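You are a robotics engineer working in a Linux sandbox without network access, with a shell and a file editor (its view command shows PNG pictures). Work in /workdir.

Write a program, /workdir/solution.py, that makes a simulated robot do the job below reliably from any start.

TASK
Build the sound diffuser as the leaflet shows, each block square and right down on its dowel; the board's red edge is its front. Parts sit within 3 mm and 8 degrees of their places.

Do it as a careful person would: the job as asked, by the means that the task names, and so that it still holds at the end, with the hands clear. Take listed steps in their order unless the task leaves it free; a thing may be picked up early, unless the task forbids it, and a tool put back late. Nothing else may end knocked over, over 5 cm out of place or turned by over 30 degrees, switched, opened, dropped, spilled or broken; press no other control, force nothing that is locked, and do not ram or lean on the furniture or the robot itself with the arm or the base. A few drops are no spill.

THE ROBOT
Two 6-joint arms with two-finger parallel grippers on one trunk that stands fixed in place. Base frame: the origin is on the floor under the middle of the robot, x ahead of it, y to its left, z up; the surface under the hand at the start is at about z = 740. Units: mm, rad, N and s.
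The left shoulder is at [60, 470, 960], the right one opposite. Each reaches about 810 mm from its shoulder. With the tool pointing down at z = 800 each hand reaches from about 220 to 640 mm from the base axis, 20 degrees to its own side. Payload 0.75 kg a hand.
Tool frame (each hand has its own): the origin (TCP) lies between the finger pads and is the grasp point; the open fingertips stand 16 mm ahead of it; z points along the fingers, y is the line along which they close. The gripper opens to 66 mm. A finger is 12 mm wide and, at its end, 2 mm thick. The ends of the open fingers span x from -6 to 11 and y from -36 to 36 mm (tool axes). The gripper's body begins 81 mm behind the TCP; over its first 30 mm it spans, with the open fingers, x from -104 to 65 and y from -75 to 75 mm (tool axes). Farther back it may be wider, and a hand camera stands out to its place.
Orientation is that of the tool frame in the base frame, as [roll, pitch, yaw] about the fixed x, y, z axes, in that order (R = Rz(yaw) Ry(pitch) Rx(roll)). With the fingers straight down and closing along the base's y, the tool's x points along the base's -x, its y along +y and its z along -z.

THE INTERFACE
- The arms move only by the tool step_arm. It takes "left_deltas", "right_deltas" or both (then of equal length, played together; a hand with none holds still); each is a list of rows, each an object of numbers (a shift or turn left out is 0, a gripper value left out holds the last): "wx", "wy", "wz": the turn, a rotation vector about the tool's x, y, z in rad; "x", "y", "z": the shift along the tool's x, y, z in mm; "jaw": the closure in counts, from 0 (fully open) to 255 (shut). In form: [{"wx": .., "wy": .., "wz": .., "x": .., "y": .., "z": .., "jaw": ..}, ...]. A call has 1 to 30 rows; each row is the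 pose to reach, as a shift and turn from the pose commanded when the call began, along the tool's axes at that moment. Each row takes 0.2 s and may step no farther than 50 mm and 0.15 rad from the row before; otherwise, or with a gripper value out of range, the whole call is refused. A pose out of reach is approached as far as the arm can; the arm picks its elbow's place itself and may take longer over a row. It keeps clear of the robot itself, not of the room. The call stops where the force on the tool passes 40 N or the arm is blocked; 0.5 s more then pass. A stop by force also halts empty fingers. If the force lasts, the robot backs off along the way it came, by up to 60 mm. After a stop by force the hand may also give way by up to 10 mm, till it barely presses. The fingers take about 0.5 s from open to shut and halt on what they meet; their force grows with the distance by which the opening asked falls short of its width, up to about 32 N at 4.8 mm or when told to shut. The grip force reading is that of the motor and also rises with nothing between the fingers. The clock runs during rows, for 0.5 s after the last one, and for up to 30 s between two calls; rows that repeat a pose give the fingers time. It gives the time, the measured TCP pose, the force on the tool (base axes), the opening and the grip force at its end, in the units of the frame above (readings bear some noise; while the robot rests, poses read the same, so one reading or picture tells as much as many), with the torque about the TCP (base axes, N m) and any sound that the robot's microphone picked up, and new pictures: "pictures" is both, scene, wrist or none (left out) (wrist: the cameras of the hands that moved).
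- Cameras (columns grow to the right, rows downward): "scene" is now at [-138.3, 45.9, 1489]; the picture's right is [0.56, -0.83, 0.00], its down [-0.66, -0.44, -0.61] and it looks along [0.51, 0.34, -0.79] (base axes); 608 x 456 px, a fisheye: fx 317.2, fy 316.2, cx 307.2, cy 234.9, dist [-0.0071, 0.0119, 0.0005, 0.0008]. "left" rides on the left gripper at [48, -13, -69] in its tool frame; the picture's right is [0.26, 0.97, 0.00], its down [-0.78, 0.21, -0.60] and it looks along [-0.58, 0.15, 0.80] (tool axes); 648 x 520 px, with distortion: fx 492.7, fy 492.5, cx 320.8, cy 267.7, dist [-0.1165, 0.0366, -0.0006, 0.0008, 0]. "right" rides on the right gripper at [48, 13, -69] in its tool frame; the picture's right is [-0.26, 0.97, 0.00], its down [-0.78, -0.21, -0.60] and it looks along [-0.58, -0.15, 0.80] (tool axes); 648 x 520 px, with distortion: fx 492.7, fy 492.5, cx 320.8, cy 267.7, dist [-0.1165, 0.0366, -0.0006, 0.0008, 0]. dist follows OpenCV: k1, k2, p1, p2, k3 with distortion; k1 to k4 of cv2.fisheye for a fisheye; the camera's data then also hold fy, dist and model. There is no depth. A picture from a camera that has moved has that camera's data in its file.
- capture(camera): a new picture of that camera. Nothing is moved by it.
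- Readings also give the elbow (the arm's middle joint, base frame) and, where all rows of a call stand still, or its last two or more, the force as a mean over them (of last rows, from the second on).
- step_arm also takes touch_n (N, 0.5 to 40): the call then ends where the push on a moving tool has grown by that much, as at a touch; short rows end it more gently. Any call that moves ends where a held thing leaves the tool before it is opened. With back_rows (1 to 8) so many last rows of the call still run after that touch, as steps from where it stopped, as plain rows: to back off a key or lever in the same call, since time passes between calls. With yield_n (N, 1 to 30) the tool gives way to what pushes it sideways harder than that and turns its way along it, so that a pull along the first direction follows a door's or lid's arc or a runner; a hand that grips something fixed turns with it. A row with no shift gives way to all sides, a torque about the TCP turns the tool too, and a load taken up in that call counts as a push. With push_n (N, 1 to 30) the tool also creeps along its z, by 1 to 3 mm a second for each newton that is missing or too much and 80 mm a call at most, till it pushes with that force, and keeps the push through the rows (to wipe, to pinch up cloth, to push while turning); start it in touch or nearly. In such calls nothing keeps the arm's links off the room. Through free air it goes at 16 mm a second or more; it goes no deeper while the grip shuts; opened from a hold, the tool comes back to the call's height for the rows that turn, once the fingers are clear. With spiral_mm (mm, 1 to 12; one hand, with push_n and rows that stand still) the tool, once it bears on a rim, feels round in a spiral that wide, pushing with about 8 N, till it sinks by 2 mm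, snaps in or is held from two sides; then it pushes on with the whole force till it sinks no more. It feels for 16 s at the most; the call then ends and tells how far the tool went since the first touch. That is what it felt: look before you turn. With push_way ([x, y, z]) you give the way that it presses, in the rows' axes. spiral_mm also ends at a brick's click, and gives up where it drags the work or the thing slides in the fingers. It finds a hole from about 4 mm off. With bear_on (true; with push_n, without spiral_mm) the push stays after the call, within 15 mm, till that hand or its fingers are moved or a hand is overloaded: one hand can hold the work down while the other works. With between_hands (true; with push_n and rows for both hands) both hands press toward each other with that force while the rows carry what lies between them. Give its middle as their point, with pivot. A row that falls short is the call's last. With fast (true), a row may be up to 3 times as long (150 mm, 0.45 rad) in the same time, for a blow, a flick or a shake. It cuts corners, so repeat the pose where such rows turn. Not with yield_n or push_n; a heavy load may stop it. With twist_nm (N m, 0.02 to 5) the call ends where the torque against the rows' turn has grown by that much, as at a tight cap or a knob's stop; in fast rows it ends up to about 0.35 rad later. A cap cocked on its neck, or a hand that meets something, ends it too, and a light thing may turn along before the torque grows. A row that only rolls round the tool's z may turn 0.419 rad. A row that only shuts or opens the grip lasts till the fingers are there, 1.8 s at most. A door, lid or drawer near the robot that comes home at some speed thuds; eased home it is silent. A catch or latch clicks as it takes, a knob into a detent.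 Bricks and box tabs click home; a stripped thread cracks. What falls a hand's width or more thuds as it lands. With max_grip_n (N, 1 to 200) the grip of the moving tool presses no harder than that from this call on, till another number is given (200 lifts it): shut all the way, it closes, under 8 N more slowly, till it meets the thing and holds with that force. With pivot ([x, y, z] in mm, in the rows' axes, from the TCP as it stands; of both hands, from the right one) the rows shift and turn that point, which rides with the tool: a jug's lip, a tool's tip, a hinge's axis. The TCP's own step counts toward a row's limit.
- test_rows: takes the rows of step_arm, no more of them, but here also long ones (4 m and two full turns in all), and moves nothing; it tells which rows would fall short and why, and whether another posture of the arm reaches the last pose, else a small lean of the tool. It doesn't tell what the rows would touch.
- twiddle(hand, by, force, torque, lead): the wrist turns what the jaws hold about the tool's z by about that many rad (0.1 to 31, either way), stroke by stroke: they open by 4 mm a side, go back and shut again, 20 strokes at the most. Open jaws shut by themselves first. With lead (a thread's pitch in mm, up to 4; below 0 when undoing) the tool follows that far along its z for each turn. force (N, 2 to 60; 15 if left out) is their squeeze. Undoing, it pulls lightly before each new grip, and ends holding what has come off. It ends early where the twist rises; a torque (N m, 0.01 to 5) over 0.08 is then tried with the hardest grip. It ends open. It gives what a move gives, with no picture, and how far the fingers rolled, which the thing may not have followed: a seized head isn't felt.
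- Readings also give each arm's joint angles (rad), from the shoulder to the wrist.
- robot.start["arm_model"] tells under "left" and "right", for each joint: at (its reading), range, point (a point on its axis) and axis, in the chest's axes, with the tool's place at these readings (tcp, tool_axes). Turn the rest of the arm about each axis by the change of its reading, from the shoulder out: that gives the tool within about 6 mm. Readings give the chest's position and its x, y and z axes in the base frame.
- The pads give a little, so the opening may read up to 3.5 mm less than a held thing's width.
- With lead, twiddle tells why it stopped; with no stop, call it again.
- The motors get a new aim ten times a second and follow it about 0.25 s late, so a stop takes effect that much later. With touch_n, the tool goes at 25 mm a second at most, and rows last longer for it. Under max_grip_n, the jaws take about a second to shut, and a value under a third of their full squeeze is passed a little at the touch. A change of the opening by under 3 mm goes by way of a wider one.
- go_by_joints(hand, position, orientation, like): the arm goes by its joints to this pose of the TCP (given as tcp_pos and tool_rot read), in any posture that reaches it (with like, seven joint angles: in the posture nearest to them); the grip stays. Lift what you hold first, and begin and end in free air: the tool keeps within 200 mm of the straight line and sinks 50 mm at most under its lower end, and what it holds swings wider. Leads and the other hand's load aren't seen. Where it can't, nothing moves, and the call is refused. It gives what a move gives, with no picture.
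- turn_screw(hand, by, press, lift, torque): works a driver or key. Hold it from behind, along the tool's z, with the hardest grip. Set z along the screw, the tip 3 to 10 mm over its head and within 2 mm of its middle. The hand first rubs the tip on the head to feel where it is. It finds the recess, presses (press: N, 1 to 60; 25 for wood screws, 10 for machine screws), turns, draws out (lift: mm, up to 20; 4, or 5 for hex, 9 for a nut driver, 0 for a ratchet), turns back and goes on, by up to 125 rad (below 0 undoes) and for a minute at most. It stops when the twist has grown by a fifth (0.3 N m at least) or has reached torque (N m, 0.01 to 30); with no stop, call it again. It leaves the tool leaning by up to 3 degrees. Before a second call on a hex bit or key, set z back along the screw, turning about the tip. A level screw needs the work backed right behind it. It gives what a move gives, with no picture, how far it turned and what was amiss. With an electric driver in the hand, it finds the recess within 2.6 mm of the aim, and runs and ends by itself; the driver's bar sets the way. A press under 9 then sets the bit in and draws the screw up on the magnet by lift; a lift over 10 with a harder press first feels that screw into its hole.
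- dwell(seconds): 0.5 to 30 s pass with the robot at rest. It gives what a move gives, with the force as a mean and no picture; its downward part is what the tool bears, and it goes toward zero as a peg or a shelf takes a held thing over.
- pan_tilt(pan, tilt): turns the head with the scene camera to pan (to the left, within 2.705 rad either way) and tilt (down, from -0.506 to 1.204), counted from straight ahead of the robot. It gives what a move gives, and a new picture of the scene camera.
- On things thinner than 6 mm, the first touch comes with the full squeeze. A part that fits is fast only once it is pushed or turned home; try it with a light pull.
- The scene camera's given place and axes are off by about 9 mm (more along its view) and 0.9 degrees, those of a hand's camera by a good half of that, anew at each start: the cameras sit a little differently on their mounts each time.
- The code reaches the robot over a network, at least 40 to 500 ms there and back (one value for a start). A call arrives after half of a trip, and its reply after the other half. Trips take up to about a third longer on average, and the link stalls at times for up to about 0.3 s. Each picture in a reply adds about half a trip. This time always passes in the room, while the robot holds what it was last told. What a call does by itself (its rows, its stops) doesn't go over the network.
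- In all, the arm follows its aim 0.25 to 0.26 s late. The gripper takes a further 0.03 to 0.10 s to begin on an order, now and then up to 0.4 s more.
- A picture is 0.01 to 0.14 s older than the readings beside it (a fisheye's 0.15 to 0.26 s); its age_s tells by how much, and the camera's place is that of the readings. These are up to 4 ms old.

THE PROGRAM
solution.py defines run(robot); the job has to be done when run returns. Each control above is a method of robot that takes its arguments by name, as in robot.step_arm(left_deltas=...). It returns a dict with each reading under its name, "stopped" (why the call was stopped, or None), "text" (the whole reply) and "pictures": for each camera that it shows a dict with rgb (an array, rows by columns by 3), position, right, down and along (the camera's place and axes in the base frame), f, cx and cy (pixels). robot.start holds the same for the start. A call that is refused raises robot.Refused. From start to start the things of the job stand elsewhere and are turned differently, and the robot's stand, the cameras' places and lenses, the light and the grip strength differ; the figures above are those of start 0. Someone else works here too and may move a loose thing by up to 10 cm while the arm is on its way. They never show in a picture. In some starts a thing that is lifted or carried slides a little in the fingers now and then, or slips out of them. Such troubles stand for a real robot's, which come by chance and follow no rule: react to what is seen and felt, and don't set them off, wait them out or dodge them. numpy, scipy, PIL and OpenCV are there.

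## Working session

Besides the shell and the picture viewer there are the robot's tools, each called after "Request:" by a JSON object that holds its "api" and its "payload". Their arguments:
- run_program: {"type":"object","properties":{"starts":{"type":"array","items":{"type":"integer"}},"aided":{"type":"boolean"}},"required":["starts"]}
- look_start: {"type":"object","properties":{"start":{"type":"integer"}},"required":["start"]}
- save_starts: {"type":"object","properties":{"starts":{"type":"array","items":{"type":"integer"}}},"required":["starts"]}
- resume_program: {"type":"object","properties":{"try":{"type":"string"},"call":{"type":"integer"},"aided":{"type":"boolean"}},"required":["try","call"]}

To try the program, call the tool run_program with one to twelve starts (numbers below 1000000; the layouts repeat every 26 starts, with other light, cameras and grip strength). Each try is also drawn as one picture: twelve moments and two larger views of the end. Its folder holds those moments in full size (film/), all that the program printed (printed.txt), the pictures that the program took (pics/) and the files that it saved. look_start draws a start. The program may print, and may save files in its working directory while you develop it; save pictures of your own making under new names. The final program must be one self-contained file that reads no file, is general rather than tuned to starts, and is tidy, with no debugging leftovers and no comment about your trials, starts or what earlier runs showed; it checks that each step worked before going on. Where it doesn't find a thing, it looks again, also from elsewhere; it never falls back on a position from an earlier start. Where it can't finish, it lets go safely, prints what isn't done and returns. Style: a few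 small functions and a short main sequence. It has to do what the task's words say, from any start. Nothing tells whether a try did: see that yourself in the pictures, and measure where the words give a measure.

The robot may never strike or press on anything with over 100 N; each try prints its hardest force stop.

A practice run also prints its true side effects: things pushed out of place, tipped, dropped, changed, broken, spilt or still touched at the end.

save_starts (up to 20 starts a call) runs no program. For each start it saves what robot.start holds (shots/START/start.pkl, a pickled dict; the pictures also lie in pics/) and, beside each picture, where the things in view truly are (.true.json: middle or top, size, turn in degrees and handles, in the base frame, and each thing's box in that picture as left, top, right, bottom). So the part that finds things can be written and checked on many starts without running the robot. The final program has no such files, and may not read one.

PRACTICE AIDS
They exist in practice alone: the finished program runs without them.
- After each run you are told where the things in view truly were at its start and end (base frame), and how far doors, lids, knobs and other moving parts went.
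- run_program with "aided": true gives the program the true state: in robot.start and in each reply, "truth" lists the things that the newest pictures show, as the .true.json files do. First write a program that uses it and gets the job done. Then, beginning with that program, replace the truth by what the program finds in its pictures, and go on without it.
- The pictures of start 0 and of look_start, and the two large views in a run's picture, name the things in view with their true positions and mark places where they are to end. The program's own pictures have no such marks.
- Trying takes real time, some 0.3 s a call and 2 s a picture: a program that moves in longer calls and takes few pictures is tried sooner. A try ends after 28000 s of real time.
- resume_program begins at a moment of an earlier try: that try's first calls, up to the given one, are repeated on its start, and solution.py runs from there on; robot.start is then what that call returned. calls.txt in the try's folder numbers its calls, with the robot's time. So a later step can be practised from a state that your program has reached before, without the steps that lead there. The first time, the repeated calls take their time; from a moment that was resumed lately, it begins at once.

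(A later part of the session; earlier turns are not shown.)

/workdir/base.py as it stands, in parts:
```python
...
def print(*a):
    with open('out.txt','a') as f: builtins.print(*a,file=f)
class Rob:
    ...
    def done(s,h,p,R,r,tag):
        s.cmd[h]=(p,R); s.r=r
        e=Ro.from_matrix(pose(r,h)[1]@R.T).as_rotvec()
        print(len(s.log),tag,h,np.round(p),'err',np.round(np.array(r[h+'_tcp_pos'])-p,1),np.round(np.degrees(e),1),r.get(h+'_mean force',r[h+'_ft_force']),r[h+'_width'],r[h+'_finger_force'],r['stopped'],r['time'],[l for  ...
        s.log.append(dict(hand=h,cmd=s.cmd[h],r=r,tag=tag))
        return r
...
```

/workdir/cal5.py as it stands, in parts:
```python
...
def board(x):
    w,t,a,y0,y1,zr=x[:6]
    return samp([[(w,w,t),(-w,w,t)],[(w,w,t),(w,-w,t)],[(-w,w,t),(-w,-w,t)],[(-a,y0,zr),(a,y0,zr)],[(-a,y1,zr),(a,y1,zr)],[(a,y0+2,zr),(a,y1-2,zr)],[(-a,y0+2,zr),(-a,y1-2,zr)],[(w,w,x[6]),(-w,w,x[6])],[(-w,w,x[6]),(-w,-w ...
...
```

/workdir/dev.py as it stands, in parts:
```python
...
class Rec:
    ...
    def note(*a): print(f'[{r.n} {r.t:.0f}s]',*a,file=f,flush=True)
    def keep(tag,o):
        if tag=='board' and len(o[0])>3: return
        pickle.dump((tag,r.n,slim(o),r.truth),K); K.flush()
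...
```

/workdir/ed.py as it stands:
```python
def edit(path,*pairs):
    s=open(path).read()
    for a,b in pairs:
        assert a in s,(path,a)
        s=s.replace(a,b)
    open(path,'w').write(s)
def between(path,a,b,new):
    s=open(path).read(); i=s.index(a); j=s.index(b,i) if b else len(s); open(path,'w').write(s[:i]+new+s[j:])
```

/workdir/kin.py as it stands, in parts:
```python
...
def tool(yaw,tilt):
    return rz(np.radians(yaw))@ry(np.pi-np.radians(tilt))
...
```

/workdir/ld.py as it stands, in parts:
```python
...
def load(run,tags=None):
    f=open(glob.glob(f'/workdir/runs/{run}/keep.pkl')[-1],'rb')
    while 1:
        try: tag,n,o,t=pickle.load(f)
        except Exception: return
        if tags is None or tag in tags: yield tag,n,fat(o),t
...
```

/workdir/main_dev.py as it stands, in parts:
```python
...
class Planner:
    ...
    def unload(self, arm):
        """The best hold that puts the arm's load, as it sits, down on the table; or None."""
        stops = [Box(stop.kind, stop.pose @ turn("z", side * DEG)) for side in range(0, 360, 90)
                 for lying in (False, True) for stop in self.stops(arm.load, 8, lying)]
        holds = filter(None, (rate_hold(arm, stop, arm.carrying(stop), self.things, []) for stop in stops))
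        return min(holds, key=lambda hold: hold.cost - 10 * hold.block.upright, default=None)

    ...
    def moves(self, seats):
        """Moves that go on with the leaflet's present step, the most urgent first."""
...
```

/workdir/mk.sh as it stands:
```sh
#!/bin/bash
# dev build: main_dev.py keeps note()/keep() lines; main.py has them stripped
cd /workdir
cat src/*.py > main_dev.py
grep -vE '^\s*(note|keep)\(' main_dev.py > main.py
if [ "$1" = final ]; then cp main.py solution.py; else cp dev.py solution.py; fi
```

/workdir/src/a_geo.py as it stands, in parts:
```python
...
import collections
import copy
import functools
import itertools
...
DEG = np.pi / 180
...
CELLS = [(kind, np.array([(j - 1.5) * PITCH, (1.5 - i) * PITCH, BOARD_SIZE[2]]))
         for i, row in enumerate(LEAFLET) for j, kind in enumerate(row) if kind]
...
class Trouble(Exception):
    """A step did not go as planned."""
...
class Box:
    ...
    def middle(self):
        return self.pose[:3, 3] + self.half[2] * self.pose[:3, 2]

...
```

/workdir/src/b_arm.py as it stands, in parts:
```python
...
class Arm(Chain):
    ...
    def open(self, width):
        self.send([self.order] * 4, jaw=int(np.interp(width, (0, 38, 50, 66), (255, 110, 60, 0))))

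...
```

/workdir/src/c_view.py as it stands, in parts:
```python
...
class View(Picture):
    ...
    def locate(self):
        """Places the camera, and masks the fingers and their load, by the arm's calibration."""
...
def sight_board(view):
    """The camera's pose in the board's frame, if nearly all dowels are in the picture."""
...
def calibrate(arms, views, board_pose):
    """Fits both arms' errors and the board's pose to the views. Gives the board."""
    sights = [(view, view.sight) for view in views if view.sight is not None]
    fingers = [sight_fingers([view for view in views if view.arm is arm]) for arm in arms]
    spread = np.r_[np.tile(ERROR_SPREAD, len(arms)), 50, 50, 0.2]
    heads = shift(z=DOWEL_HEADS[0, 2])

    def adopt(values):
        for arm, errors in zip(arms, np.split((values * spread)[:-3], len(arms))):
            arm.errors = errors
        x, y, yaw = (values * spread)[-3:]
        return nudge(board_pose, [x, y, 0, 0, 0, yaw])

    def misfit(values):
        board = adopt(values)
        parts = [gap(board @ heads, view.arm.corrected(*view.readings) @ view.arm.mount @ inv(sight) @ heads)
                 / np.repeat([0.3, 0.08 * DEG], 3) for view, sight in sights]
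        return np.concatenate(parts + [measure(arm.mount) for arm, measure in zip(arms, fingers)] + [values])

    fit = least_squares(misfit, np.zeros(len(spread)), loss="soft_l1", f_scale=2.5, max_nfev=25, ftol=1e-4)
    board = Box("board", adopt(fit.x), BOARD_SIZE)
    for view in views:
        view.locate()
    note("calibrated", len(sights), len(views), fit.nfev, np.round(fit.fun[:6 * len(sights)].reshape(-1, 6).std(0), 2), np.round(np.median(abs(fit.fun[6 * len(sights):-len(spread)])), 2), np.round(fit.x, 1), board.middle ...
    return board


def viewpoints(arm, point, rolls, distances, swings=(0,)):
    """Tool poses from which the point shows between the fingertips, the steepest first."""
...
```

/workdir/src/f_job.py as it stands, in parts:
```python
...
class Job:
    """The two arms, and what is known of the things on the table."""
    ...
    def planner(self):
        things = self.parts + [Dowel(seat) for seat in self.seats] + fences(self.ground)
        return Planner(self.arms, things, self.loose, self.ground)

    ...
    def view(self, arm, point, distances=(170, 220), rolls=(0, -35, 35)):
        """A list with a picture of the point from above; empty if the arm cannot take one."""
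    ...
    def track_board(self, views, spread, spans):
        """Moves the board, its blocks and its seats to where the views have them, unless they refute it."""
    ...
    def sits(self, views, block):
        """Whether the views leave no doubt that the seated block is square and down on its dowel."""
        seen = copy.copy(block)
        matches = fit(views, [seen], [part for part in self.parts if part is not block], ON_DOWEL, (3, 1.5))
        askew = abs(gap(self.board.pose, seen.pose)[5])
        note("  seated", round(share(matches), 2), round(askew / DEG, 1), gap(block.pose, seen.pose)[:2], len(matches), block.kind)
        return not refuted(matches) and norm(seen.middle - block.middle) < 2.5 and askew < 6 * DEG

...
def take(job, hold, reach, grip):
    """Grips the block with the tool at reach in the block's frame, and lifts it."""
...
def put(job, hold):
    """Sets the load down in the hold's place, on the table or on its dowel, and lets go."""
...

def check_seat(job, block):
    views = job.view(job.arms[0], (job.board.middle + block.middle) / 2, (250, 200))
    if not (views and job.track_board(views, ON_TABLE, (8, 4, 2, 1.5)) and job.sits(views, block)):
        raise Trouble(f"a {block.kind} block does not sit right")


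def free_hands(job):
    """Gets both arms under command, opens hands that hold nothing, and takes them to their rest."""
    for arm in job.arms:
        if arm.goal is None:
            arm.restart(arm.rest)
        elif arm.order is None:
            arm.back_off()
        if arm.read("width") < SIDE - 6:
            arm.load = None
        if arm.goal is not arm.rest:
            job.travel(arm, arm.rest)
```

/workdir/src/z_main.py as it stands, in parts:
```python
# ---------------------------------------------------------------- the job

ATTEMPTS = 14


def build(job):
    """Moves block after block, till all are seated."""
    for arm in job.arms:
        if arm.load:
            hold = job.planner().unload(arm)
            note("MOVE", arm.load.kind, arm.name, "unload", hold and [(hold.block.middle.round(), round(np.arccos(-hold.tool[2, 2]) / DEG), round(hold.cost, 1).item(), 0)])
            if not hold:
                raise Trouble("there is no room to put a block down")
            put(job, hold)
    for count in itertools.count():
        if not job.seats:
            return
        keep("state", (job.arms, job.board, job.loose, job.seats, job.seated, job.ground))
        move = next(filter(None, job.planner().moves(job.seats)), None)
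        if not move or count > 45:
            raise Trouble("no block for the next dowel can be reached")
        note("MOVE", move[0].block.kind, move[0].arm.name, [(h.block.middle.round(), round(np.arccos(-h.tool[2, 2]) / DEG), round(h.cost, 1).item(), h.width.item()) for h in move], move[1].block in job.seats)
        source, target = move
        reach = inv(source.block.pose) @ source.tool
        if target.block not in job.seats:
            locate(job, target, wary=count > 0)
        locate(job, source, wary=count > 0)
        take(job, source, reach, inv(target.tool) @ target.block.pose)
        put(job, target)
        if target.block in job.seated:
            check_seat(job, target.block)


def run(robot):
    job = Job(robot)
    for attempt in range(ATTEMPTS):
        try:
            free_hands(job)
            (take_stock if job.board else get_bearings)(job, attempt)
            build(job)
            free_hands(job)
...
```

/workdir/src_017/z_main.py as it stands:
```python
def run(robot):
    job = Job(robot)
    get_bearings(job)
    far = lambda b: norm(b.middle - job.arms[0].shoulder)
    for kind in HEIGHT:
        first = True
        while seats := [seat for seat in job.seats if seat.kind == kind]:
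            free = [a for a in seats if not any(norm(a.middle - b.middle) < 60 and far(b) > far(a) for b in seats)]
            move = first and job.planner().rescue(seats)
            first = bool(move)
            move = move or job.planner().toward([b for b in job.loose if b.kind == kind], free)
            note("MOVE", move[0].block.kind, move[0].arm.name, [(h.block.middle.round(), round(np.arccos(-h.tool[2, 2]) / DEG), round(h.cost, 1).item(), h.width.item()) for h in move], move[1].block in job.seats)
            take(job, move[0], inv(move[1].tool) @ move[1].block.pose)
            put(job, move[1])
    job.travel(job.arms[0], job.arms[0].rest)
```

```bash
cd /workdir && cat ld.py ed.py rep.py seg.sh simplan.py; ls; ls runs | tail -20; df -h /workdir | tail -1
```

```text
import sys,pickle,glob,json,cv2,numpy as np
sys.path.insert(0,'/workdir')
import main_dev as M
from main_dev import *
np.set_printoptions(suppress=True,linewidth=220,precision=2)
M.note=lambda *a: None
M.keep=lambda *a: None
def fat(o):
    if isinstance(o,dict) and o.get('view'):
        v=M.View.__new__(M.View); pic=dict(o['lens']); pic['rgb']=cv2.imdecode(o['png'],1)
        M.Picture.__init__(v,pic); v.arm,v.readings,v.width,v.sight=o['arm'],o['readings'],o['width'],o['sight']; v.frame=v.clear; v.load=o.get('load'); v.arm.grey=getattr(v.arm,'grey',None); v.arm.errors=np.r_[v.arm.errors,np.zeros(40)][:len(M.ERROR_SPREAD)]; v.locate(); v.kept=o['pose']; return v
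    if isinstance(o,list): return [fat(x) for x in o]
    return o
def load(run,tags=None):
    f=open(glob.glob(f'/workdir/runs/{run}/keep.pkl')[-1],'rb')
    while 1:
        try: tag,n,o,t=pickle.load(f)
        except Exception: return
        if tags is None or tag in tags: yield tag,n,fat(o),t
KIND={'short cream block':'cream','orange block':'orange','teal block':'teal','tall brown block':'brown'}
def tbox(t):
    p=shift(t['centre'][0],t['centre'][1],t['foot_top_z'][0])@turn('z',t['yaw']*DEG)
    return Box(KIND[t['name']],p) if t['name'] in KIND else Box('board',p,BOARD_SIZE) if 'board' in t['name'] else Box(t['name'],p,tuple(t['size']))
def layout(s):
    T={}
    for c in ['scene','left','right']:
        for t in json.load(open(f'/workdir/shots/{s%26}/pics/000_{c}.true.json'))['things']: T[(t['name'],tuple(t['centre']))]=t
    B=[tbox(t) for t in T.values()]
    return [b for b in B if b.kind=='board'][0],[b for b in B if b.kind in HEIGHT]
def save(name,rgb): cv2.imwrite(f'/workdir/v/{name}.png',np.clip(rgb,0,255).astype(np.uint8)[...,::-1] if rgb.ndim==3 else np.clip(rgb,0,255).astype(np.uint8))
def tile(ims,cols):
    ims=list(ims)
    while len(ims)%cols: ims.append(ims[0]*0)
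    return np.vstack([np.hstack(ims[i:i+cols]) for i in range(0,len(ims),cols)])
def survey(run):
    _,_,(arms,views,board),_=next(load(run,('survey',)))
    for a in arms:
        a.errors=np.r_[a.errors,np.zeros(40)][:len(M.ERROR_SPREAD)]; mine=[v for v in views if v.arm.name==a.name]; a.grey=table_grey(mine)
        for v in mine: v.arm=a; v.locate()
    return arms,views,board
def draw(v,boxes,sc=1,gamma=.6,others=()):
    im=np.ascontiguousarray(cv2.resize(255*(v.rgb/255)**gamma,None,fx=sc,fy=sc,interpolation=cv2.INTER_AREA if sc<1 else cv2.INTER_CUBIC))
    for b in boxes:
        P=b.outline(v.eye)[0] if b.kind!='board' else carry(b.pose,DOWEL_HEADS)
        P=P[v.shows(P,[o for o in list(boxes)+list(others) if o is not b and o.kind!='board'],0)]
        for u in v.project(P): cv2.circle(im,tuple((((u+.5)*sc-.5)*16).round().astype(int)),16,(0,255,0),-1,cv2.LINE_AA,4)
    return np.ascontiguousarray(im[::-1,::-1]) if isinstance(v,M.View) else im
def dtrace(v,boxes,things,span=2,sc=1,mask=False):
    im=255*(v.rgb/255)**.7
    if mask: im[...,2]+=70*v.colours[boxes[0].kind]
    im=np.ascontiguousarray(cv2.resize(im,None,fx=sc,fy=sc,interpolation=cv2.INTER_AREA))
    for b in boxes:
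        P,N,O=trace(v,b,things,span); g=np.isfinite(O)
        for u,ok,o in zip(v.project(P+np.where(g,O,0)[:,None]*N),g,O): cv2.circle(im,tuple((((u+.5)*sc-.5)*16).round().astype(int)),20,((0,255,0) if abs(o)<.6 else (255,255,0)) if ok else (255,0,0),-1,cv2.LINE_AA,4)
    return np.ascontiguousarray(im[::-1,::-1])
def edit(path,*pairs):
    s=open(path).read()
    for a,b in pairs:
        assert a in s,(path,a)
        s=s.replace(a,b)
    open(path,'w').write(s)
def between(path,a,b,new):
    s=open(path).read(); i=s.index(a); j=s.index(b,i) if b else len(s); open(path,'w').write(s[:i]+new+s[j:])
import sys,re,glob,numpy as np
def nums(l): return [float(x) for x in re.findall(r'-?\d+\.?\d*(?:e-?\d+)?',l)]
def rep(d,full=False):
    txt=open(d+'/out.txt').read(); moves=txt.split('MOVE')[1:]; out=[]
    for m in moves:
        L=m.split('\n'); h=L[0].split(); tl=re.findall(r'\), (-?\d+), ([\d.]+), ',L[0]); ins='True' in L[0]
        g=lambda k:[nums(l.split(k)[1]) for l in L if k in l]
        s=(h[0][0].upper() if ins else h[0][0]+h[1][0])+(tl[-1][0] if tl else '?'); f=[]
        for k,lim in (('  pre',.7),('  hover',.7),('  load',.85),('  board',.75),('  seated',.7)):
            v=[x[0] for x in g(k)]
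            if v and min(v)<lim: f.append(f'{k.strip()}{min(v)}')
        for x in g('  pre'):
            if np.hypot(*x[1:3])>2.5: f.append(f'moved{np.hypot(*x[1:3]):.0f}')
        for x in g('  down'):
            if np.linalg.norm(x[:3])>3.5: f.append(f'down{x[:3]}')
        for i,x in enumerate(g('  load')):
            if np.abs(x[2:5]).max()>(2.5 if i==0 else 1): f.append(f'slide{i}{np.round(x[2:5]).astype(int)}')
            if x[1]>38: f.append(f'w{x[1]}')
        if g('  sway'): f.append('sway'+','.join(f'{x[2]:.0f}' for x in g('  sway')))
        if len(g('  settle'))>8: f.append(f"settle{len(g('  settle'))}")
        for x in g('  board'):
            if np.hypot(*x[1:3])>2.5: f.append(f'bmove{np.hypot(*x[1:3]):.0f}')
        for x in g('  seated'):
            if abs(x[1])>2: f.append(f'yaw{x[1]}')
        f+=[l[:150] for l in L if 'REPLY' in l or 'TROUBLE' in l]
        n=re.findall(r'\[(\d+) \d+s\]',m)
        out.append(s+(f'(@{n[0]} '+' '.join(f)+')' if f else ''))
    print(d[5:],*[l[:150] for l in txt.split('MOVE')[0].split('\n') if 'REPLY' in l or 'TROUBLE' in l or ('found' in l and 'found 15' not in l)],' '.join(out),txt.strip().split('\n')[-1])
for a in sys.argv[1:]:
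    for d in sorted(glob.glob(f'runs/{a}*')): rep(d)
#!/bin/bash
# seg.sh run from to [exclude regex]
awk -v a=$2 -v b=$3 '{n=substr($1,2)+0} n>=a&&n<=b' runs/$1/out.txt | grep -vE "${4:-candidate}" | sed -E 's/ +/ /g; s/ [0-9]+s\]//; s/\[ ?//g' | cut -c1-170
from ld import *
import time
LP=pickle.load(open('lamps.pkl','rb'))
def play(arms,board,B,seats,seated,ground):
    out=[]; F=fences(ground)
    while seats and len(out)<45:
        P=Planner(arms,B+[board]+F+seated+[Dowel(x) for x in seats],B,ground)
        mv=next(filter(None,P.moves(seats)),None)
        if not mv: out.append('FAIL'+str([(b.kind[0],*b.middle[:2].astype(int).tolist()) for b in B])); break
        a,b=mv; B.remove(a.block); sk=np.arccos(min(1,abs(a.tool[:3,1]@a.block.pose[:3,:3]).max()))/DEG; ins=b.block in seats; k=a.block.kind[0]
        out.append((k.upper() if ins else k+a.arm.name[0])+f'{round(np.arccos(-b.tool[2,2])/DEG)}'+'_'*(not b.block.upright)+(f's{sk:.0f}' if abs(sk)>1 else '')+(f'({a.cost:.0f},{b.cost:.0f})' if max(a.cost,b.cost)>9.5 else ''))
        if ins: seats.remove(b.block); seated.append(b.block)
        else: B.append(b.block)
    return f'n{len(out)} '+' '.join(out)
def sim(s):
    board,B=layout(s); arms=[Chain('left'),Chain('right')]; arms[0].lamp=LP[s%26].copy(); arms[0].lamp_margin=25; t=time.time()
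    if s>=26:
        r=np.random.default_rng(s); arms[0].lamp[:,:2]+=r.normal(0,15,2); m=nudge(board.pose,r.normal(0,[4,4,0,0,0,.01]))@inv(board.pose)
        for a in arms: a.errors=r.normal(0,.6*ERROR_SPREAD)
        for b in B+[board]: b.pose=m@b.pose
    ground=np.vstack([b.surface() for b in B+[board]])[:,:2]
    o=play(arms,board,B,[Box(k,board.pose@shift(*p)) for k,p in CELLS],[],ground)
    return f'{s} {time.time()-t:.0f}s '+o
if __name__=='__main__':
    import multiprocessing as mp
    for r in mp.Pool(2).imap(sim,[int(a) for a in sys.argv[1:] if int(a)%26!=23]): print(r,flush=True)
__pycache__
an1.py
base.py
cal1.pkl
cal1.py
cal2.py
cal3.py
cal4.py
cal5.py
cams.pkl
dev.py
ed.py
kin.py
lamps.pkl
lamps.py
lay.py
ld.py
main.py
main_dev.py
mk.sh
mont.py
pics
reach.py
rep.py
runs
seg.sh
shots
sim1.txt
simplan.py
solution.py
src
src_017
start0
t1.py
t2.py
t3.py
t4.py
v
z_survey.py
z_survey2.py
010_start7
011_start10
011_start12
011_start21
011_start3
011_start5
011_start7
012_start10
012_start3
012_start7
013_start3
014_start3
015_start3
016_start10
016_start3
016_start5
017_start10
017_start12
017_start3
017_start5
/dev/vda        252G  3.2G   79G   4% /
```

```bash
cd /workdir
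cat > t1.py <<'EOF'
from ed import *
edit('src/c_view.py',
('''    sights = [(view, view.sight) for view in views if view.sight is not None]
''','''    sights = [(view, sight) for view in views if (sight := sight_board(view)) is not None]
    if any(sum(view.arm is arm for view, _ in sights) < 4 for arm in arms):
        raise Trouble("the board shows in too few pictures")
'''),
('''    return board


def viewpoints''','''    if np.median(abs(fit.fun[:6 * len(sights)])) > 2:
        adopt(0 * fit.x)
        raise Trouble("the pictures of the board do not agree")
    return board


def viewpoints'''))
edit('simplan.py',("np.arccos(-b.tool[2,2])","np.arccos(min(1,-b.tool[2,2]))"))
open('src/z_main.py','w').write('''

# ---------------------------------------------------------------- the job

PATIENCE = 7


def put_down(job):
    """Puts what the hands still hold on the table."""
    for arm in job.arms:
        if arm.load:
            hold = job.planner().unload(arm)
            note("MOVE", arm.load.kind, arm.name, "unload", hold and [(hold.block.middle.round(), round(np.arccos(min(1, -hold.tool[2, 2])) / DEG), round(hold.cost, 1).item(), 0)])
            if not hold:
                raise Trouble("there is no room to put a block down")
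            put(job, hold)


def build(job):
    """Moves block after block, till all are seated."""
    for count in itertools.takewhile(lambda _: job.seats, itertools.count()):
        keep("state", (job.arms, job.board, job.loose, job.seats, job.seated, job.ground))
        move = next(filter(None, job.planner().moves(job.seats)), None)
        if not move or count > 3 * len(CELLS):
            raise Trouble("no block for the next dowel can be reached")
        note("MOVE", move[0].block.kind, move[0].arm.name, [(h.block.middle.round(), round(np.arccos(min(1, -h.tool[2, 2])) / DEG), round(h.cost, 1).item(), h.width.item()) for h in move], move[1].block in job.seats)
        source, target = move
        reach = inv(source.block.pose) @ source.tool
        if target.block not in job.seats:
            locate(job, target, wary=count > 0)
        locate(job, source, wary=count > 0)
        take(job, source, reach, inv(target.tool) @ target.block.pose)
        put(job, target)
        if target.block in job.seated:
            check_seats(job, [target.block])
    check_seats(job, job.seated, rolls=(-70, 0, 70))


def give_up(job):
    """Puts down what is held, takes the hands away and tells what is left to do."""
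    for step in (free_hands, put_down, free_hands):
        with contextlib.suppress(Trouble, job.robot.Refused):
            step(job)
    left = [seat.kind for seat in job.seats] if job.board else [kind for kind, _ in CELLS]
    print("Not done. Blocks still to be set:", ", ".join(left) or "none, but the last check failed")


def run(robot):
    job, setbacks = Job(robot), []
    while setbacks.count(len(job.seated)) < PATIENCE:
        try:
            free_hands(job)
            (take_stock if job.board else get_bearings)(job, len(setbacks))
            put_down(job)
            build(job)
            free_hands(job)
            return
        except (Trouble, robot.Refused) as trouble:
            note("TROUBLE", trouble)
            print(f"Taking stock again: {trouble}.")
            setbacks.append(len(job.seated))
    give_up(job)
''')
edit('src/a_geo.py',('import copy\n','import contextlib\nimport copy\n'))
between('src/f_job.py','def check_seat(','def free_hands','''def check_seats(job, blocks, rolls=(0,)):
    """Looks from above whether the blocks sit right."""
    point = (job.board.middle + np.mean([block.middle for block in blocks], axis=0)) / 2
    views = [view for roll in rolls for view in job.view(job.arms[0], point, (250, 200), (roll, -35, 35))]
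    if not (views and job.track_board(views, ON_TABLE, (8, 4, 2, 1.5))):
        raise Trouble("the board is not where it was")
    for block in blocks:
        if not job.sits(views, block):
            raise Trouble(f"a {block.kind} block does not sit right")


''')
EOF
python3 t1.py; tail -c 300 src/f_job.py | cat -A | tail -5; head -c 100 src/z_main.py | cat -A | head -3
```

```text
            arm.load = None$
        if arm.goal is not arm.rest:$
            job.travel(arm, arm.rest)$
$
$
$
$
# ---------------------------------------------------------------- the job$
```

```bash
cd /workdir && sed -i '1,2d' src/z_main.py && ./mk.sh && python3 -m pyflakes main.py 2>&1 | head; python3 -c "import main"; (OMP_NUM_THREADS=1 nohup python3 simplan.py $(seq 26 51) > sim2.txt 2>&1 &) ; (for i in $(seq 1 200); do sleep 20; free -m | sed -n 2p; ps aux --sort=-rss | awk 'NR>1&&NR<9{printf "%s:%s:%s ",$3,int($6/1000),$12} END{print ""}'; done > mem.txt 2>&1 &) ; sleep 1; echo ok
```

```text
python3.13: No module named pyflakes
ok
```

Request:
{"api": "run_program", "payload": {"starts": [104,105,106,107,108,116], "aided": true}}

```text
start 104: the program ran to its end; ended at 2134 s after 949 calls; force stops 0; side effects: none; picture: runs/018_start104/film.png
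truly, at the start (base frame, mm): dowelled board middle [552.0, 134.0, 755.0], turned -87.0 degrees; short cream block middle [404.0, 267.0, 752.0], turned 38.0 degrees; short cream block middle [360.0, -20.0, 752.0], turned -31.0 degrees; short cream block middle [353.0, -86.0, 752.0], turned -87.0 degrees; short cream block middle [426.0, 342.0, 752.0], turned -115.0 degrees; teal block middle [475.0, 273.0, 777.0], turned -75.0 degrees; teal block middle [383.0, 84.0, 777.0], turned -94.0 degrees; orange block middle [474.0, -31.0, 765.0], turned -119.0 degrees; teal block middle [591.0, 336.0, 777.0], turned -122.0 degrees; teal block middle [540.0, 273.0, 777.0], turned -89.0 degrees; tall brown block middle [554.0, -14.0, 790.0], turned -73.0 degrees; orange block middle [437.0, -110.0, 765.0], turned -95.0 degrees; orange block middle [699.0, 374.0, 765.0], turned -132.0 degrees; tall brown block middle [683.0, 271.0, 790.0], turned 33.0 degrees; tall brown block middle [614.0, -20.0, 790.0], turned -82.0 degrees; tall brown block middle [619.0, -141.0, 790.0], turned -94.0 degrees
truly, at the end (base frame, mm): dowelled board middle [550.0, 135.0, 755.0], turned -87.0 degrees; short cream block middle [531.0, 113.0, 770.0], turned 3.0 degrees; short cream block middle [489.0, 151.0, 770.0], turned -87.0 degrees; short cream block middle [614.0, 79.0, 770.0], turned -87.0 degrees; short cream block middle [567.0, 196.0, 770.0], turned -87.0 degrees; teal block middle [569.0, 156.0, 795.0], turned -87.0 degrees; teal block middle [611.0, 118.0, 795.0], turned -87.0 degrees; orange block middle [609.0, 158.0, 783.0], turned -87.0 degrees; teal block middle [527.0, 193.0, 795.0], turned -87.0 degrees; teal block middle [534.0, 74.0, 795.0], turned -86.0 degrees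; tall brown block middle [606.0, 198.0, 808.0], turned 3.0 degrees; orange block middle [574.0, 76.0, 783.0], turned -86.0 degrees; orange block middle [491.0, 111.0, 783.0], turned 93.0 degrees; tall brown block middle [571.0, 116.0, 808.0], turned 93.0 degrees; tall brown block middle [529.0, 153.0, 808.0], turned 93.0 degrees; tall brown block middle [494.0, 71.0, 808.0], turned 4.0 degrees

start 105: the program ran to its end; ended at 2924 s after 1120 calls; force stops 0; side effects: none; picture: runs/018_start105/film.png
truly, at the start (base frame, mm): dowelled board middle [542.0, 142.0, 755.0], turned -93.0 degrees; short cream block middle [353.0, 234.0, 752.0], turned -5.0 degrees; short cream block middle [381.0, 55.0, 752.0], turned 137.0 degrees; short cream block middle [360.0, -29.0, 752.0], turned -70.0 degrees; short cream block middle [417.0, 329.0, 752.0], turned -125.0 degrees; teal block middle [396.0, 149.0, 777.0], turned -55.0 degrees; teal block middle [463.0, -6.0, 777.0], turned 98.0 degrees; orange block middle [470.0, -87.0, 765.0], turned -84.0 degrees; teal block middle [557.0, 339.0, 777.0], turned -88.0 degrees; teal block middle [483.0, 287.0, 777.0], turned -87.0 degrees; tall brown block middle [533.0, -27.0, 790.0], turned -90.0 degrees; orange block middle [545.0, -91.0, 765.0], turned -71.0 degrees; orange block middle [623.0, 366.0, 765.0], turned 154.0 degrees; tall brown block middle [664.0, 300.0, 790.0], turned -27.0 degrees; tall brown block middle [639.0, 10.0, 790.0], turned -80.0 degrees; tall brown block middle [630.0, -84.0, 790.0], turned -75.0 degrees
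truly, at the end (base frame, mm): dowelled board middle [534.0, 147.0, 755.0], turned -93.0 degrees; short cream block middle [557.0, 206.0, 770.0], turned -4.0 degrees; short cream block middle [513.0, 128.0, 770.0], turned 177.0 degrees; short cream block middle [591.0, 84.0, 770.0], turned -2.0 degrees; short cream block middle [475.0, 170.0, 770.0], turned -92.0 degrees; teal block middle [510.0, 88.0, 795.0], turned -3.0 degrees; teal block middle [593.0, 124.0, 795.0], turned 87.0 degrees; orange block middle [551.0, 86.0, 783.0], turned 87.0 degrees; teal block middle [517.0, 208.0, 795.0], turned -93.0 degrees; teal block middle [555.0, 166.0, 795.0], turned -93.0 degrees; tall brown block middle [596.0, 204.0, 808.0], turned -3.0 degrees; orange block middle [473.0, 130.0, 783.0], turned 177.0 degrees; orange block middle [594.0, 164.0, 783.0], turned 177.0 degrees; tall brown block middle [553.0, 126.0, 808.0], turned -3.0 degrees; tall brown block middle [514.0, 168.0, 808.0], turned -93.0 degrees; tall brown block middle [471.0, 90.0, 808.0], turned -3.0 degrees
Taking stock again: a cream block is not where it was.

start 106: the program ran to its end; ended at 2894 s after 1301 calls; force stops 0; side effects: none; picture: runs/018_start106/film.png
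truly, at the start (base frame, mm): dowelled board middle [514.0, 137.0, 755.0], turned -4.0 degrees; short cream block middle [310.0, 285.0, 752.0], turned 58.0 degrees; short cream block middle [337.0, 73.0, 752.0], turned 127.0 degrees; short cream block middle [292.0, -39.0, 752.0], turned -1.0 degrees; short cream block middle [479.0, 346.0, 752.0], turned -84.0 degrees; teal block middle [300.0, 155.0, 777.0], turned -62.0 degrees; teal block middle [410.0, -13.0, 777.0], turned -98.0 degrees; orange block middle [416.0, -90.0, 765.0], turned -108.0 degrees; teal block middle [377.0, 279.0, 777.0], turned -89.0 degrees; teal block middle [467.0, 279.0, 777.0], turned -98.0 degrees; tall brown block middle [471.0, -11.0, 790.0], turned -107.0 degrees; orange block middle [561.0, -124.0, 765.0], turned -88.0 degrees; orange block middle [650.0, 224.0, 765.0], turned -85.0 degrees; tall brown block middle [568.0, 293.0, 790.0], turned -91.0 degrees; tall brown block middle [643.0, -9.0, 790.0], turned -103.0 degrees; tall brown block middle [573.0, -37.0, 790.0], turned -96.0 degrees
truly, at the end (base frame, mm): dowelled board middle [515.0, 135.0, 755.0], turned -3.0 degrees; short cream block middle [491.0, 77.0, 770.0], turned 87.0 degrees; short cream block middle [578.0, 192.0, 770.0], turned 177.0 degrees; short cream block middle [534.0, 114.0, 770.0], turned 87.0 degrees; short cream block middle [456.0, 158.0, 770.0], turned -93.0 degrees; teal block middle [538.0, 194.0, 795.0], turned -3.0 degrees; teal block middle [574.0, 112.0, 795.0], turned -93.0 degrees; orange block middle [576.0, 152.0, 783.0], turned 176.0 degrees; teal block middle [453.0, 118.0, 795.0], turned -93.0 degrees; teal block middle [496.0, 156.0, 795.0], turned 87.0 degrees; tall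 brown block middle [571.0, 72.0, 808.0], turned -93.0 degrees; orange block middle [498.0, 196.0, 783.0], turned 177.0 degrees; orange block middle [532.0, 74.0, 783.0], turned -94.0 degrees; tall brown block middle [493.0, 117.0, 808.0], turned -93.0 degrees; tall brown block middle [458.0, 199.0, 808.0], turned 87.0 degrees; tall brown block middle [535.0, 154.0, 808.0], turned -93.0 degrees
Taking stock again: the left hand does not come to its place.
Taking stock again: a teal block is not where it was.

start 107: the program ran to its end; ended at 1977 s after 945 calls; force stops 0; side effects: none; picture: runs/018_start107/film.png
truly, at the start (base frame, mm): dowelled board middle [512.0, 137.0, 755.0], turned -90.0 degrees; short cream block middle [358.0, 242.0, 752.0], turned -98.0 degrees; short cream block middle [302.0, 47.0, 752.0], turned -102.0 degrees; short cream block middle [354.0, -75.0, 752.0], turned -70.0 degrees; short cream block middle [287.0, 316.0, 752.0], turned -119.0 degrees; teal block middle [364.0, 157.0, 777.0], turned -80.0 degrees; teal block middle [305.0, 108.0, 777.0], turned -92.0 degrees; orange block middle [548.0, 0.0, 765.0], turned -78.0 degrees; teal block middle [548.0, 350.0, 777.0], turned -95.0 degrees; teal block middle [419.0, 264.0, 777.0], turned -80.0 degrees; tall brown block middle [477.0, -4.0, 790.0], turned -68.0 degrees; orange block middle [429.0, -124.0, 765.0], turned -57.0 degrees; orange block middle [492.0, 293.0, 765.0], turned 176.0 degrees; tall brown block middle [640.0, 177.0, 790.0], turned -84.0 degrees; tall brown block middle [614.0, -9.0, 790.0], turned -69.0 degrees; tall brown block middle [607.0, -88.0, 790.0], turned -91.0 degrees
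truly, at the end (base frame, mm): dowelled board middle [512.0, 136.0, 755.0], turned -91.0 degrees; short cream block middle [453.0, 157.0, 770.0], turned -91.0 degrees; short cream block middle [492.0, 116.0, 770.0], turned 0.0 degrees; short cream block middle [572.0, 75.0, 770.0], turned 0.0 degrees; short cream block middle [533.0, 196.0, 770.0], turned 180.0 degrees; teal block middle [533.0, 156.0, 795.0], turned -1.0 degrees; teal block middle [492.0, 76.0, 795.0], turned 0.0 degrees; orange block middle [452.0, 117.0, 783.0], turned -91.0 degrees; teal block middle [572.0, 116.0, 795.0], turned 0.0 degrees; teal block middle [493.0, 196.0, 795.0], turned 180.0 degrees; tall brown block middle [532.0, 116.0, 808.0], turned -1.0 degrees; orange block middle [532.0, 76.0, 783.0], turned -91.0 degrees; orange block middle [573.0, 155.0, 783.0], turned -1.0 degrees; tall brown block middle [573.0, 196.0, 808.0], turned -91.0 degrees; tall brown block middle [493.0, 156.0, 808.0], turned 89.0 degrees; tall brown block middle [452.0, 77.0, 808.0], turned 0.0 degrees

start 108: the program ran to its end; ended at 1954 s after 949 calls; force stops 0; side effects: none; picture: runs/018_start108/film.png
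truly, at the start (base frame, mm): dowelled board middle [527.0, 143.0, 755.0], turned -87.0 degrees; short cream block middle [393.0, 275.0, 752.0], turned 85.0 degrees; short cream block middle [383.0, -28.0, 752.0], turned -82.0 degrees; short cream block middle [392.0, -112.0, 752.0], turned -107.0 degrees; short cream block middle [405.0, 340.0, 752.0], turned -126.0 degrees; teal block middle [381.0, 168.0, 777.0], turned -78.0 degrees; teal block middle [351.0, 56.0, 777.0], turned -109.0 degrees; orange block middle [444.0, -32.0, 765.0], turned -98.0 degrees; teal block middle [484.0, 279.0, 777.0], turned -92.0 degrees; teal block middle [602.0, 275.0, 777.0], turned -101.0 degrees; tall brown block middle [561.0, -10.0, 790.0], turned -71.0 degrees; orange block middle [545.0, -121.0, 765.0], turned -86.0 degrees; orange block middle [653.0, 353.0, 765.0], turned 21.0 degrees; tall brown block middle [662.0, 123.0, 790.0], turned -161.0 degrees; tall brown block middle [632.0, -2.0, 790.0], turned -68.0 degrees; tall brown block middle [643.0, -89.0, 790.0], turned -109.0 degrees
truly, at the end (base frame, mm): dowelled board middle [523.0, 145.0, 755.0], turned -87.0 degrees; short cream block middle [505.0, 124.0, 770.0], turned -177.0 degrees; short cream block middle [586.0, 88.0, 770.0], turned -88.0 degrees; short cream block middle [462.0, 162.0, 770.0], turned -177.0 degrees; short cream block middle [540.0, 206.0, 770.0], turned -87.0 degrees; teal block middle [542.0, 166.0, 795.0], turned 3.0 degrees; teal block middle [584.0, 128.0, 795.0], turned -87.0 degrees; orange block middle [582.0, 168.0, 783.0], turned -87.0 degrees; teal block middle [500.0, 204.0, 795.0], turned -88.0 degrees; teal block middle [506.0, 84.0, 795.0], turned -87.0 degrees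; tall brown block middle [544.0, 126.0, 808.0], turned 3.0 degrees; orange block middle [464.0, 122.0, 783.0], turned -177.0 degrees; orange block middle [547.0, 86.0, 783.0], turned 3.0 degrees; tall brown block middle [580.0, 208.0, 808.0], turned 3.0 degrees; tall brown block middle [467.0, 82.0, 808.0], turned -87.0 degrees; tall brown block middle [502.0, 164.0, 808.0], turned -87.0 degrees

start 116: the program ran to its end; ended at 2412 s after 1101 calls; force stops 0; side effects: none; picture: runs/018_start116/film.png
truly, at the start (base frame, mm): dowelled board middle [543.0, 118.0, 755.0], turned -88.0 degrees; short cream block middle [338.0, 204.0, 752.0], turned -30.0 degrees; short cream block middle [391.0, 79.0, 752.0], turned 104.0 degrees; short cream block middle [366.0, -52.0, 752.0], turned -121.0 degrees; short cream block middle [441.0, 332.0, 752.0], turned -69.0 degrees; teal block middle [406.0, 178.0, 777.0], turned -68.0 degrees; teal block middle [462.0, -29.0, 777.0], turned -92.0 degrees; orange block middle [480.0, -122.0, 765.0], turned -76.0 degrees; teal block middle [527.0, 337.0, 777.0], turned -85.0 degrees; teal block middle [445.0, 263.0, 777.0], turned -71.0 degrees; tall brown block middle [548.0, -26.0, 790.0], turned -67.0 degrees; orange block middle [546.0, -102.0, 765.0], turned -89.0 degrees; orange block middle [621.0, 380.0, 765.0], turned -89.0 degrees; tall brown block middle [610.0, 288.0, 790.0], turned -76.0 degrees; tall brown block middle [636.0, -16.0, 790.0], turned -60.0 degrees; tall brown block middle [608.0, -97.0, 790.0], turned -82.0 degrees
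truly, at the end (base frame, mm): dowelled board middle [544.0, 117.0, 755.0], turned -89.0 degrees; short cream block middle [525.0, 96.0, 770.0], turned 1.0 degrees; short cream block middle [564.0, 177.0, 770.0], turned 91.0 degrees; short cream block middle [606.0, 58.0, 770.0], turned -89.0 degrees; short cream block middle [484.0, 135.0, 770.0], turned 1.0 degrees; teal block middle [525.0, 56.0, 795.0], turned 1.0 degrees; teal block middle [605.0, 97.0, 795.0], turned 1.0 degrees; orange block middle [485.0, 96.0, 783.0], turned 1.0 degrees; teal block middle [524.0, 176.0, 795.0], turned 1.0 degrees; teal block middle [564.0, 137.0, 795.0], turned -90.0 degrees; tall brown block middle [604.0, 178.0, 808.0], turned 91.0 degrees; orange block middle [604.0, 137.0, 783.0], turned 1.0 degrees; orange block middle [566.0, 57.0, 783.0], turned -89.0 degrees; tall brown block middle [565.0, 97.0, 808.0], turned -89.0 degrees; tall brown block middle [524.0, 136.0, 808.0], turned 1.0 degrees; tall brown block middle [486.0, 56.0, 808.0], turned 1.0 degrees
Taking stock again: a cream block is not where it was.
```

```bash
cd /workdir && cp -r src src_018 && python3 rep.py 018; cat sim2.txt | cut -c1-260; sort -k3 -n mem.txt | grep Mem | tail -1; sed -n 40,42p mem.txt; grep -h -E "lamp|calibrated" runs/018*/out.txt | cut -c1-110
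```

```text
018_start104 br30(@162 load0.75 down[-0.04, 0.82, 3.45]) C36 C6 C0(@252 sway0) C6(@288 down[-0.07, -0.69, 3.61] sway3) or0 O24(@359 moved3) bl0(@400 load0.74) O18(@427 slide0[ 0 -3  0]) bl30(@465 down[0.79, -0.63, 4.77] slide0[ 2 -4  0]) O30(@493 load0.71 slide2[1 0 1] sway3) T30 T18(@570 slide2[ 2 -1  2] sway0) T18(@611 slide2[ 2 -1  2] sway2) T6(@655 slide0[ 0 -3  0] slide2[2 0 2] sway2) B30(@700 slide2[ 2 -1  1] sway2) B24(@746 load0.67 board0.0) br24 B24 br48 B18(@896 load0.81) [949 2134s] real 1595 cpu 129
018_start105 C24(@157 sway6 settle9) C0(@199 hover0.0 board0.73 [204 584s] TROUBLE a cream block is not where it was) C0(@321 slide0[-1 -3  0] sway1 bmove3) C0(@359 sway1) C0(@393 load0.77 slide2[ -4   2 -11] slide3[ 3 -3  2] slide4[-2  2 -1] bmove5) or6(@443 load0.78 slide1[-2  0 -2]) O12(@473 slide0[ 0 -3  0] sway0 settle9) ol6(@522 down[1.85, 0.37, 4.3] slide0[ 4 -1  0]) O12 or12(@593 load0.79 slide0[-4 -2 -2] slide1[ 0  0 -1]) O0(@624 load0.84) T24(@660 sway1) T12 T12(@739 sway4) T6 B12(@829 settle11) br24(@884 down[-0.87, 1.87, 3.89]) B18(@911 board0.0) br30 B12 br54 B12(@1064 slide2[ 2 -1  1]) [1120 2924s] real 1971 cpu 147
018_start106 C0(@150 slide0[ 0 -3  0] sway3 settle9) C0(@192 board0.74 seated0.0 settle13 [220 522s] TROUBLE the left hand does not come to its place) cl0 C0 C6(@378 settle10) bl6 tl24 C36 O18(@520 load0.81 sway3 bmove3) br12 bl0(@594 load0.79) O30(@622 sway2) or12(@667 pre0.55 load0.8 down[1.12, 0.97, 3.77] slide1[-2  0 -3]) O12(@695 slide0[-2 -4  0]) T18(@733 slide2[ 2 -1  2]) T0 T0(@815 settle11) T18(@865 hover0.0 [870 1956s] TROUBLE a teal block is not where it was) T6 br42(@1036 slide0[-1 -5  1]) bl54 B36(@1101 load0.78 board0.0 slide0[-1 -3  0] slide2[ 1 -1  1] sway2) B18 B18(@1192 settle12) B12(@1244 board0.33 seated0.57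 settle9) [1301 2894s] real 2060 cpu 175
018_start107 C24(@154 slide2[ 0  0 -2] slide3[0 0 2] sway4) C0 C6(@230 sway2) C12(@267 slide1[1 4 1]) O30(@300 pre0.68 load0.82 down[0.23, -1.35, 5.62] slide0[-2 -4  0] slide2[2 2 0]) tl30 O18(@372 sway3) ol30 O0 T18 T6 T6 T36(@604 slide2[ 2 -1  2] sway4) B18(@652 load0.73 down[-1.58, -0.33, 4.81] slide2[ 2 -1  2] sway1) bl24 B6(@729 slide2[1 0 1] sway2) br30 B12(@808 slide0[ 0 -3  0]) br42(@854 down[-0.26, 1.87, 4.48] slide1[4 4 0]) B12(@881 slide2[ 2 -1  1] sway4 settle10) [945 1977s] real 1462 cpu 110
018_start108 C24(@157 sway1) C0 C0 cr6 C0(@299 load0.75 slide2[ -4   1 -13] slide3[ 3 -2  4] slide4[-2  2  0]) O12(@347 slide0[-3 -1  0] sway2 settle10) O18(@390 sway3) or6(@434 load0.83 slide0[ 1 -4  0] slide1[-2  0 -2] slide2[-1  0 -1]) O6 T18(@504 slide2[ 1 -1  1] sway16) T12 T6 T6(@621 slide2[2 0 2]) B36(@664 load0.58) bl42(@709 slide0[ 3 -2  0]) B18(@737 board0.25) br48(@786 slide0[ 3 -1  0]) B12(@813 settle11) br54 B12 [949 1954s] real 1441 cpu 102
018_start116 bl36(@164 load0.82 down[0.41, -0.48, 5.05] slide0[-1 -3  0]) C42(@192 hover0.0 [197 497s] TROUBLE a cream block is not where it was) C36 C6(@350 sway3) C6 C6(@423 sway4) ol6(@468 slide0[ 0 -3  0]) O30(@498 moved3) or12(@538 pre0.63) O18 or12 O0(@634 load0.82 down[-0.53, -0.7, 4.49]) T30 T24 T18(@754 slide2[1 0 1] sway0) T6(@799 sway5) B30(@842 sway2) B24(@887 board0.0 slide2[ 1 -1  1]) br30(@935 down[-0.18, 0.44, 5.24] slide0[-2 -5  1]) B24(@961 sway5) br48 B6(@1040 load0.76 seated0.48 slide2[ 2 -1  1] settle9) [1101 2412s] real 1745 cpu 164
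26 61s n22 br30 C36 C0 C12 tl24 C36(5,10) or0 O24 O18 bl30 ol36 O0 T30 T18 T18 T12 B30 B36 br24 B24 br48 B6
27 65s n21 C30 C0 C0 C0 or6 O18 ol0 O18 or12s16 O0 T30 T18 T18 T6 B18 br24 B24 br36 B18 br60s8 B18
28 47s n20 C0 C0 C6 bl6 C24 O18 or6 O6 or6 O6 T18 T0 T18 T30 B36 B12 br36 B18 br60s8 B12
29 54s n20 C18 C0 C0 C6 O30 tl12 O24 ol30 O0 T18 T6 T6 T24 B18 bl24 B6 br30 B12 br42 B12
30 37s n19 C24 C0 C0 cr6 C0 O12 O18 or0 O6 T24 T12 T12 T6 B36 B42 br48 B12 br48s8 B12
31 23s n18 C0 C0 C6 tl12 C30 O6 O12 or18 O12 T0 T0 T0 T30 B0 B18 B30 br24 B0
32 27s n18 C12 C0 C0 C6 O6 O30 or6 O0 T12 T6 T6 T24 B18 B12 br30 B6 br48 B6
33 66s n21 C42(5,11) C0 C0 C0 or0 O18 or12 O12 bl6 O6 bl60s16(12,6) T24 T18 T12 tr6 T6 B24 B24 B30 br48s8 B18
34 44s n19 br30 C30 C0 C0 C24 O18 O30 or0 O12 T24 T18 T18 T12 B24 B30 br42 B18 br48 B18
35 34s n19 C24 C0 C0 C0 O12 or6 O6 or12 O0 T18 T6 T18 T18 B18 B30 br24 B12 br42 B12
36 59s n20 C42(5,11) C0 C0 C6 or6 O18 ol6 O12 or6 O0 T24 T18 T12 T6 B24 B30 br30 B18 br60 B18
37 50s n20 br24 C30 C0 C0 C0 O24 or6 O18 ol24s16(11,3) O0 T30 T18 T18 T6 B30 B24 br24 B18 bl54 B18
38 161s n20 br24 C36 C6 C6 C12 or12 O24 O18 or12 O0 T30 T24 T18 T6 B30 B24 br30 B24 br48 B18
39 114s n19 C30 C0 C0 C6 O18 or6 O12 or0 O0 bl54s8 T24 T18 T12 T6 B24 B24 B18 br54s8 B18
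40 70s n19 C12 C0 C0 C18 O18 or6 O0 ol12s8 O0 T12 T18 T18 tl30 T0 B18 B12 B36 br12 B6
41 85s n23 C6 C6 C18 tl30 cl42 C12 O18 or12 O0 tl24 ol18 O0 T6 T0 tr0 T12 T42(5,10) B6 B30 br24 B12 br54 B36
42 55s n20 C12 C0 C0 C0 O18 or6 O0 ol6s8 O0 T12 T12 T18 tl24 T6 B12 B30 br18 B0 br36 B0
43 73s n20 C30 C0 C0 C30(12,8) or6 O18 bl6 O12 or6 O0 T24 T18 T18 T30 B18 B30 br30 B18 br36 B18
44 37s n19 C30 C0 C0 C0 O12 or12 O12 ol12s8 O0 T24 T12 T12 T6 bl42 B24 B12 B42 br36 B18
45 59s n23 C18 C12 C24 cl36 C0 O6 or6 O0 bl30 or18s8 O0 T18 T6 T30 tl6 T12 B18 bl18 B6 bl54 B12 br30s8 B12
46 39s n20 C36 C0 C0 cl18s8 C0 O24 or6 O12 or0 O0 T24 T12 T12 T6 B12 B36 br24 B12 bl54s8 B18
47 49s n19 br24 C36 C0 C0 C0 O24 or12 O18 O12 T30 T18 T18 T6 B30 B24 br30 B24 br54s16(11,5) B18
48 41s n20 C30 C0 C0 tl12 C24 O12 O6 or12 O12 T24 T12 T12 tl18 T6 B24 B12 br24 B12 br48 B12
50 76s n20 bl42 C42(5,10) C6 C0 C0 O24 or12 O24 tl0 O0 T30 T24 T18 T6 B30 B30 br24 B24 br48s8 B12
51 29s n18 C6 C6 C0 C0 O12 O36 or12 O0 T6 T6 T12 T18 B12 B36 br18 B6 br48 B0
Mem:            3984        2838         922          13         450        1146
9.3:470:-u 6.3:468:-u 10.8:467:-u 10.4:461:-u 8.3:455:-u 6.3:448:-u 0.1:94:simplan.py 
Mem:            3984        2838         922          13         450        1146
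10.8:471:-u 8.3:468:-u 10.3:468:-u 8.6:464:-u 10.0:461:-u 10.2:455:-u 0.1:94:simplan.py 
[3 5s] lamp [ 330.  416. 1293.] 0.49497494
[154 373s] calibrated 24 42 17 [0.71 0.51 0.6  0.74 1.17 0.49] 0.15 [ 1.5  0.3 -1.5 -0.6 -0.3 -0.3  0.1 -0.1  
[154 373s] lamp [ 304.  409. 1298.] 0.44717336
[3 6s] lamp [ 307.  395. 1309.] 0.42195782
[153 427s] calibrated 18 42 20 [0.62 0.54 0.3  0.75 0.67 0.54] 0.14 [-0.1 -0.3  0.5  1.1 -0.9  0.5 -0.1 -0.4  
[153 427s] lamp [ 303.  410. 1299.] 0.41498342
[3 5s] lamp [ 242.  410. 1304.] 0.41862202
[146 343s] calibrated 18 40 23 [0.6  0.85 0.6  0.68 0.74 0.4 ] 0.11 [-1.  -1.  -0.5 -0.1  1.  -1.4 -0.2  0.4  
[146 343s] lamp [ 248.  396. 1293.] 0.43615913
[3 5s] lamp [ 263.  431. 1300.] 0.49166942
[150 347s] calibrated 23 41 18 [0.65 0.82 0.47 0.65 0.97 0.61] 0.07 [-0.6  0.3  0.1 -0.4 -1.4 -0.4  0.4  0.2  
[150 347s] lamp [ 251.  391. 1286.] 0.42919984
[3 5s] lamp [ 298.  410. 1314.] 0.4177526
[153 351s] calibrated 22 42 22 [0.92 0.68 0.73 0.87 0.9  0.63] 0.12 [ 1.   0.8 -0.4  0.6  0.8  0.8  0.3  0.2  
[153 351s] lamp [ 302.  413. 1303.] 0.42480645
[3 5s] lamp [ 383.  410. 1283.] 0.40522948
[156 363s] calibrated 20 42 17 [0.52 0.72 0.51 0.65 0.99 0.5 ] 0.11 [-0.7 -0.5 -0.2  0.4  0.1 -1.4 -0.6 -0.  -
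[156 363s] lamp [ 320.  440. 1331.] 0.39246964
```

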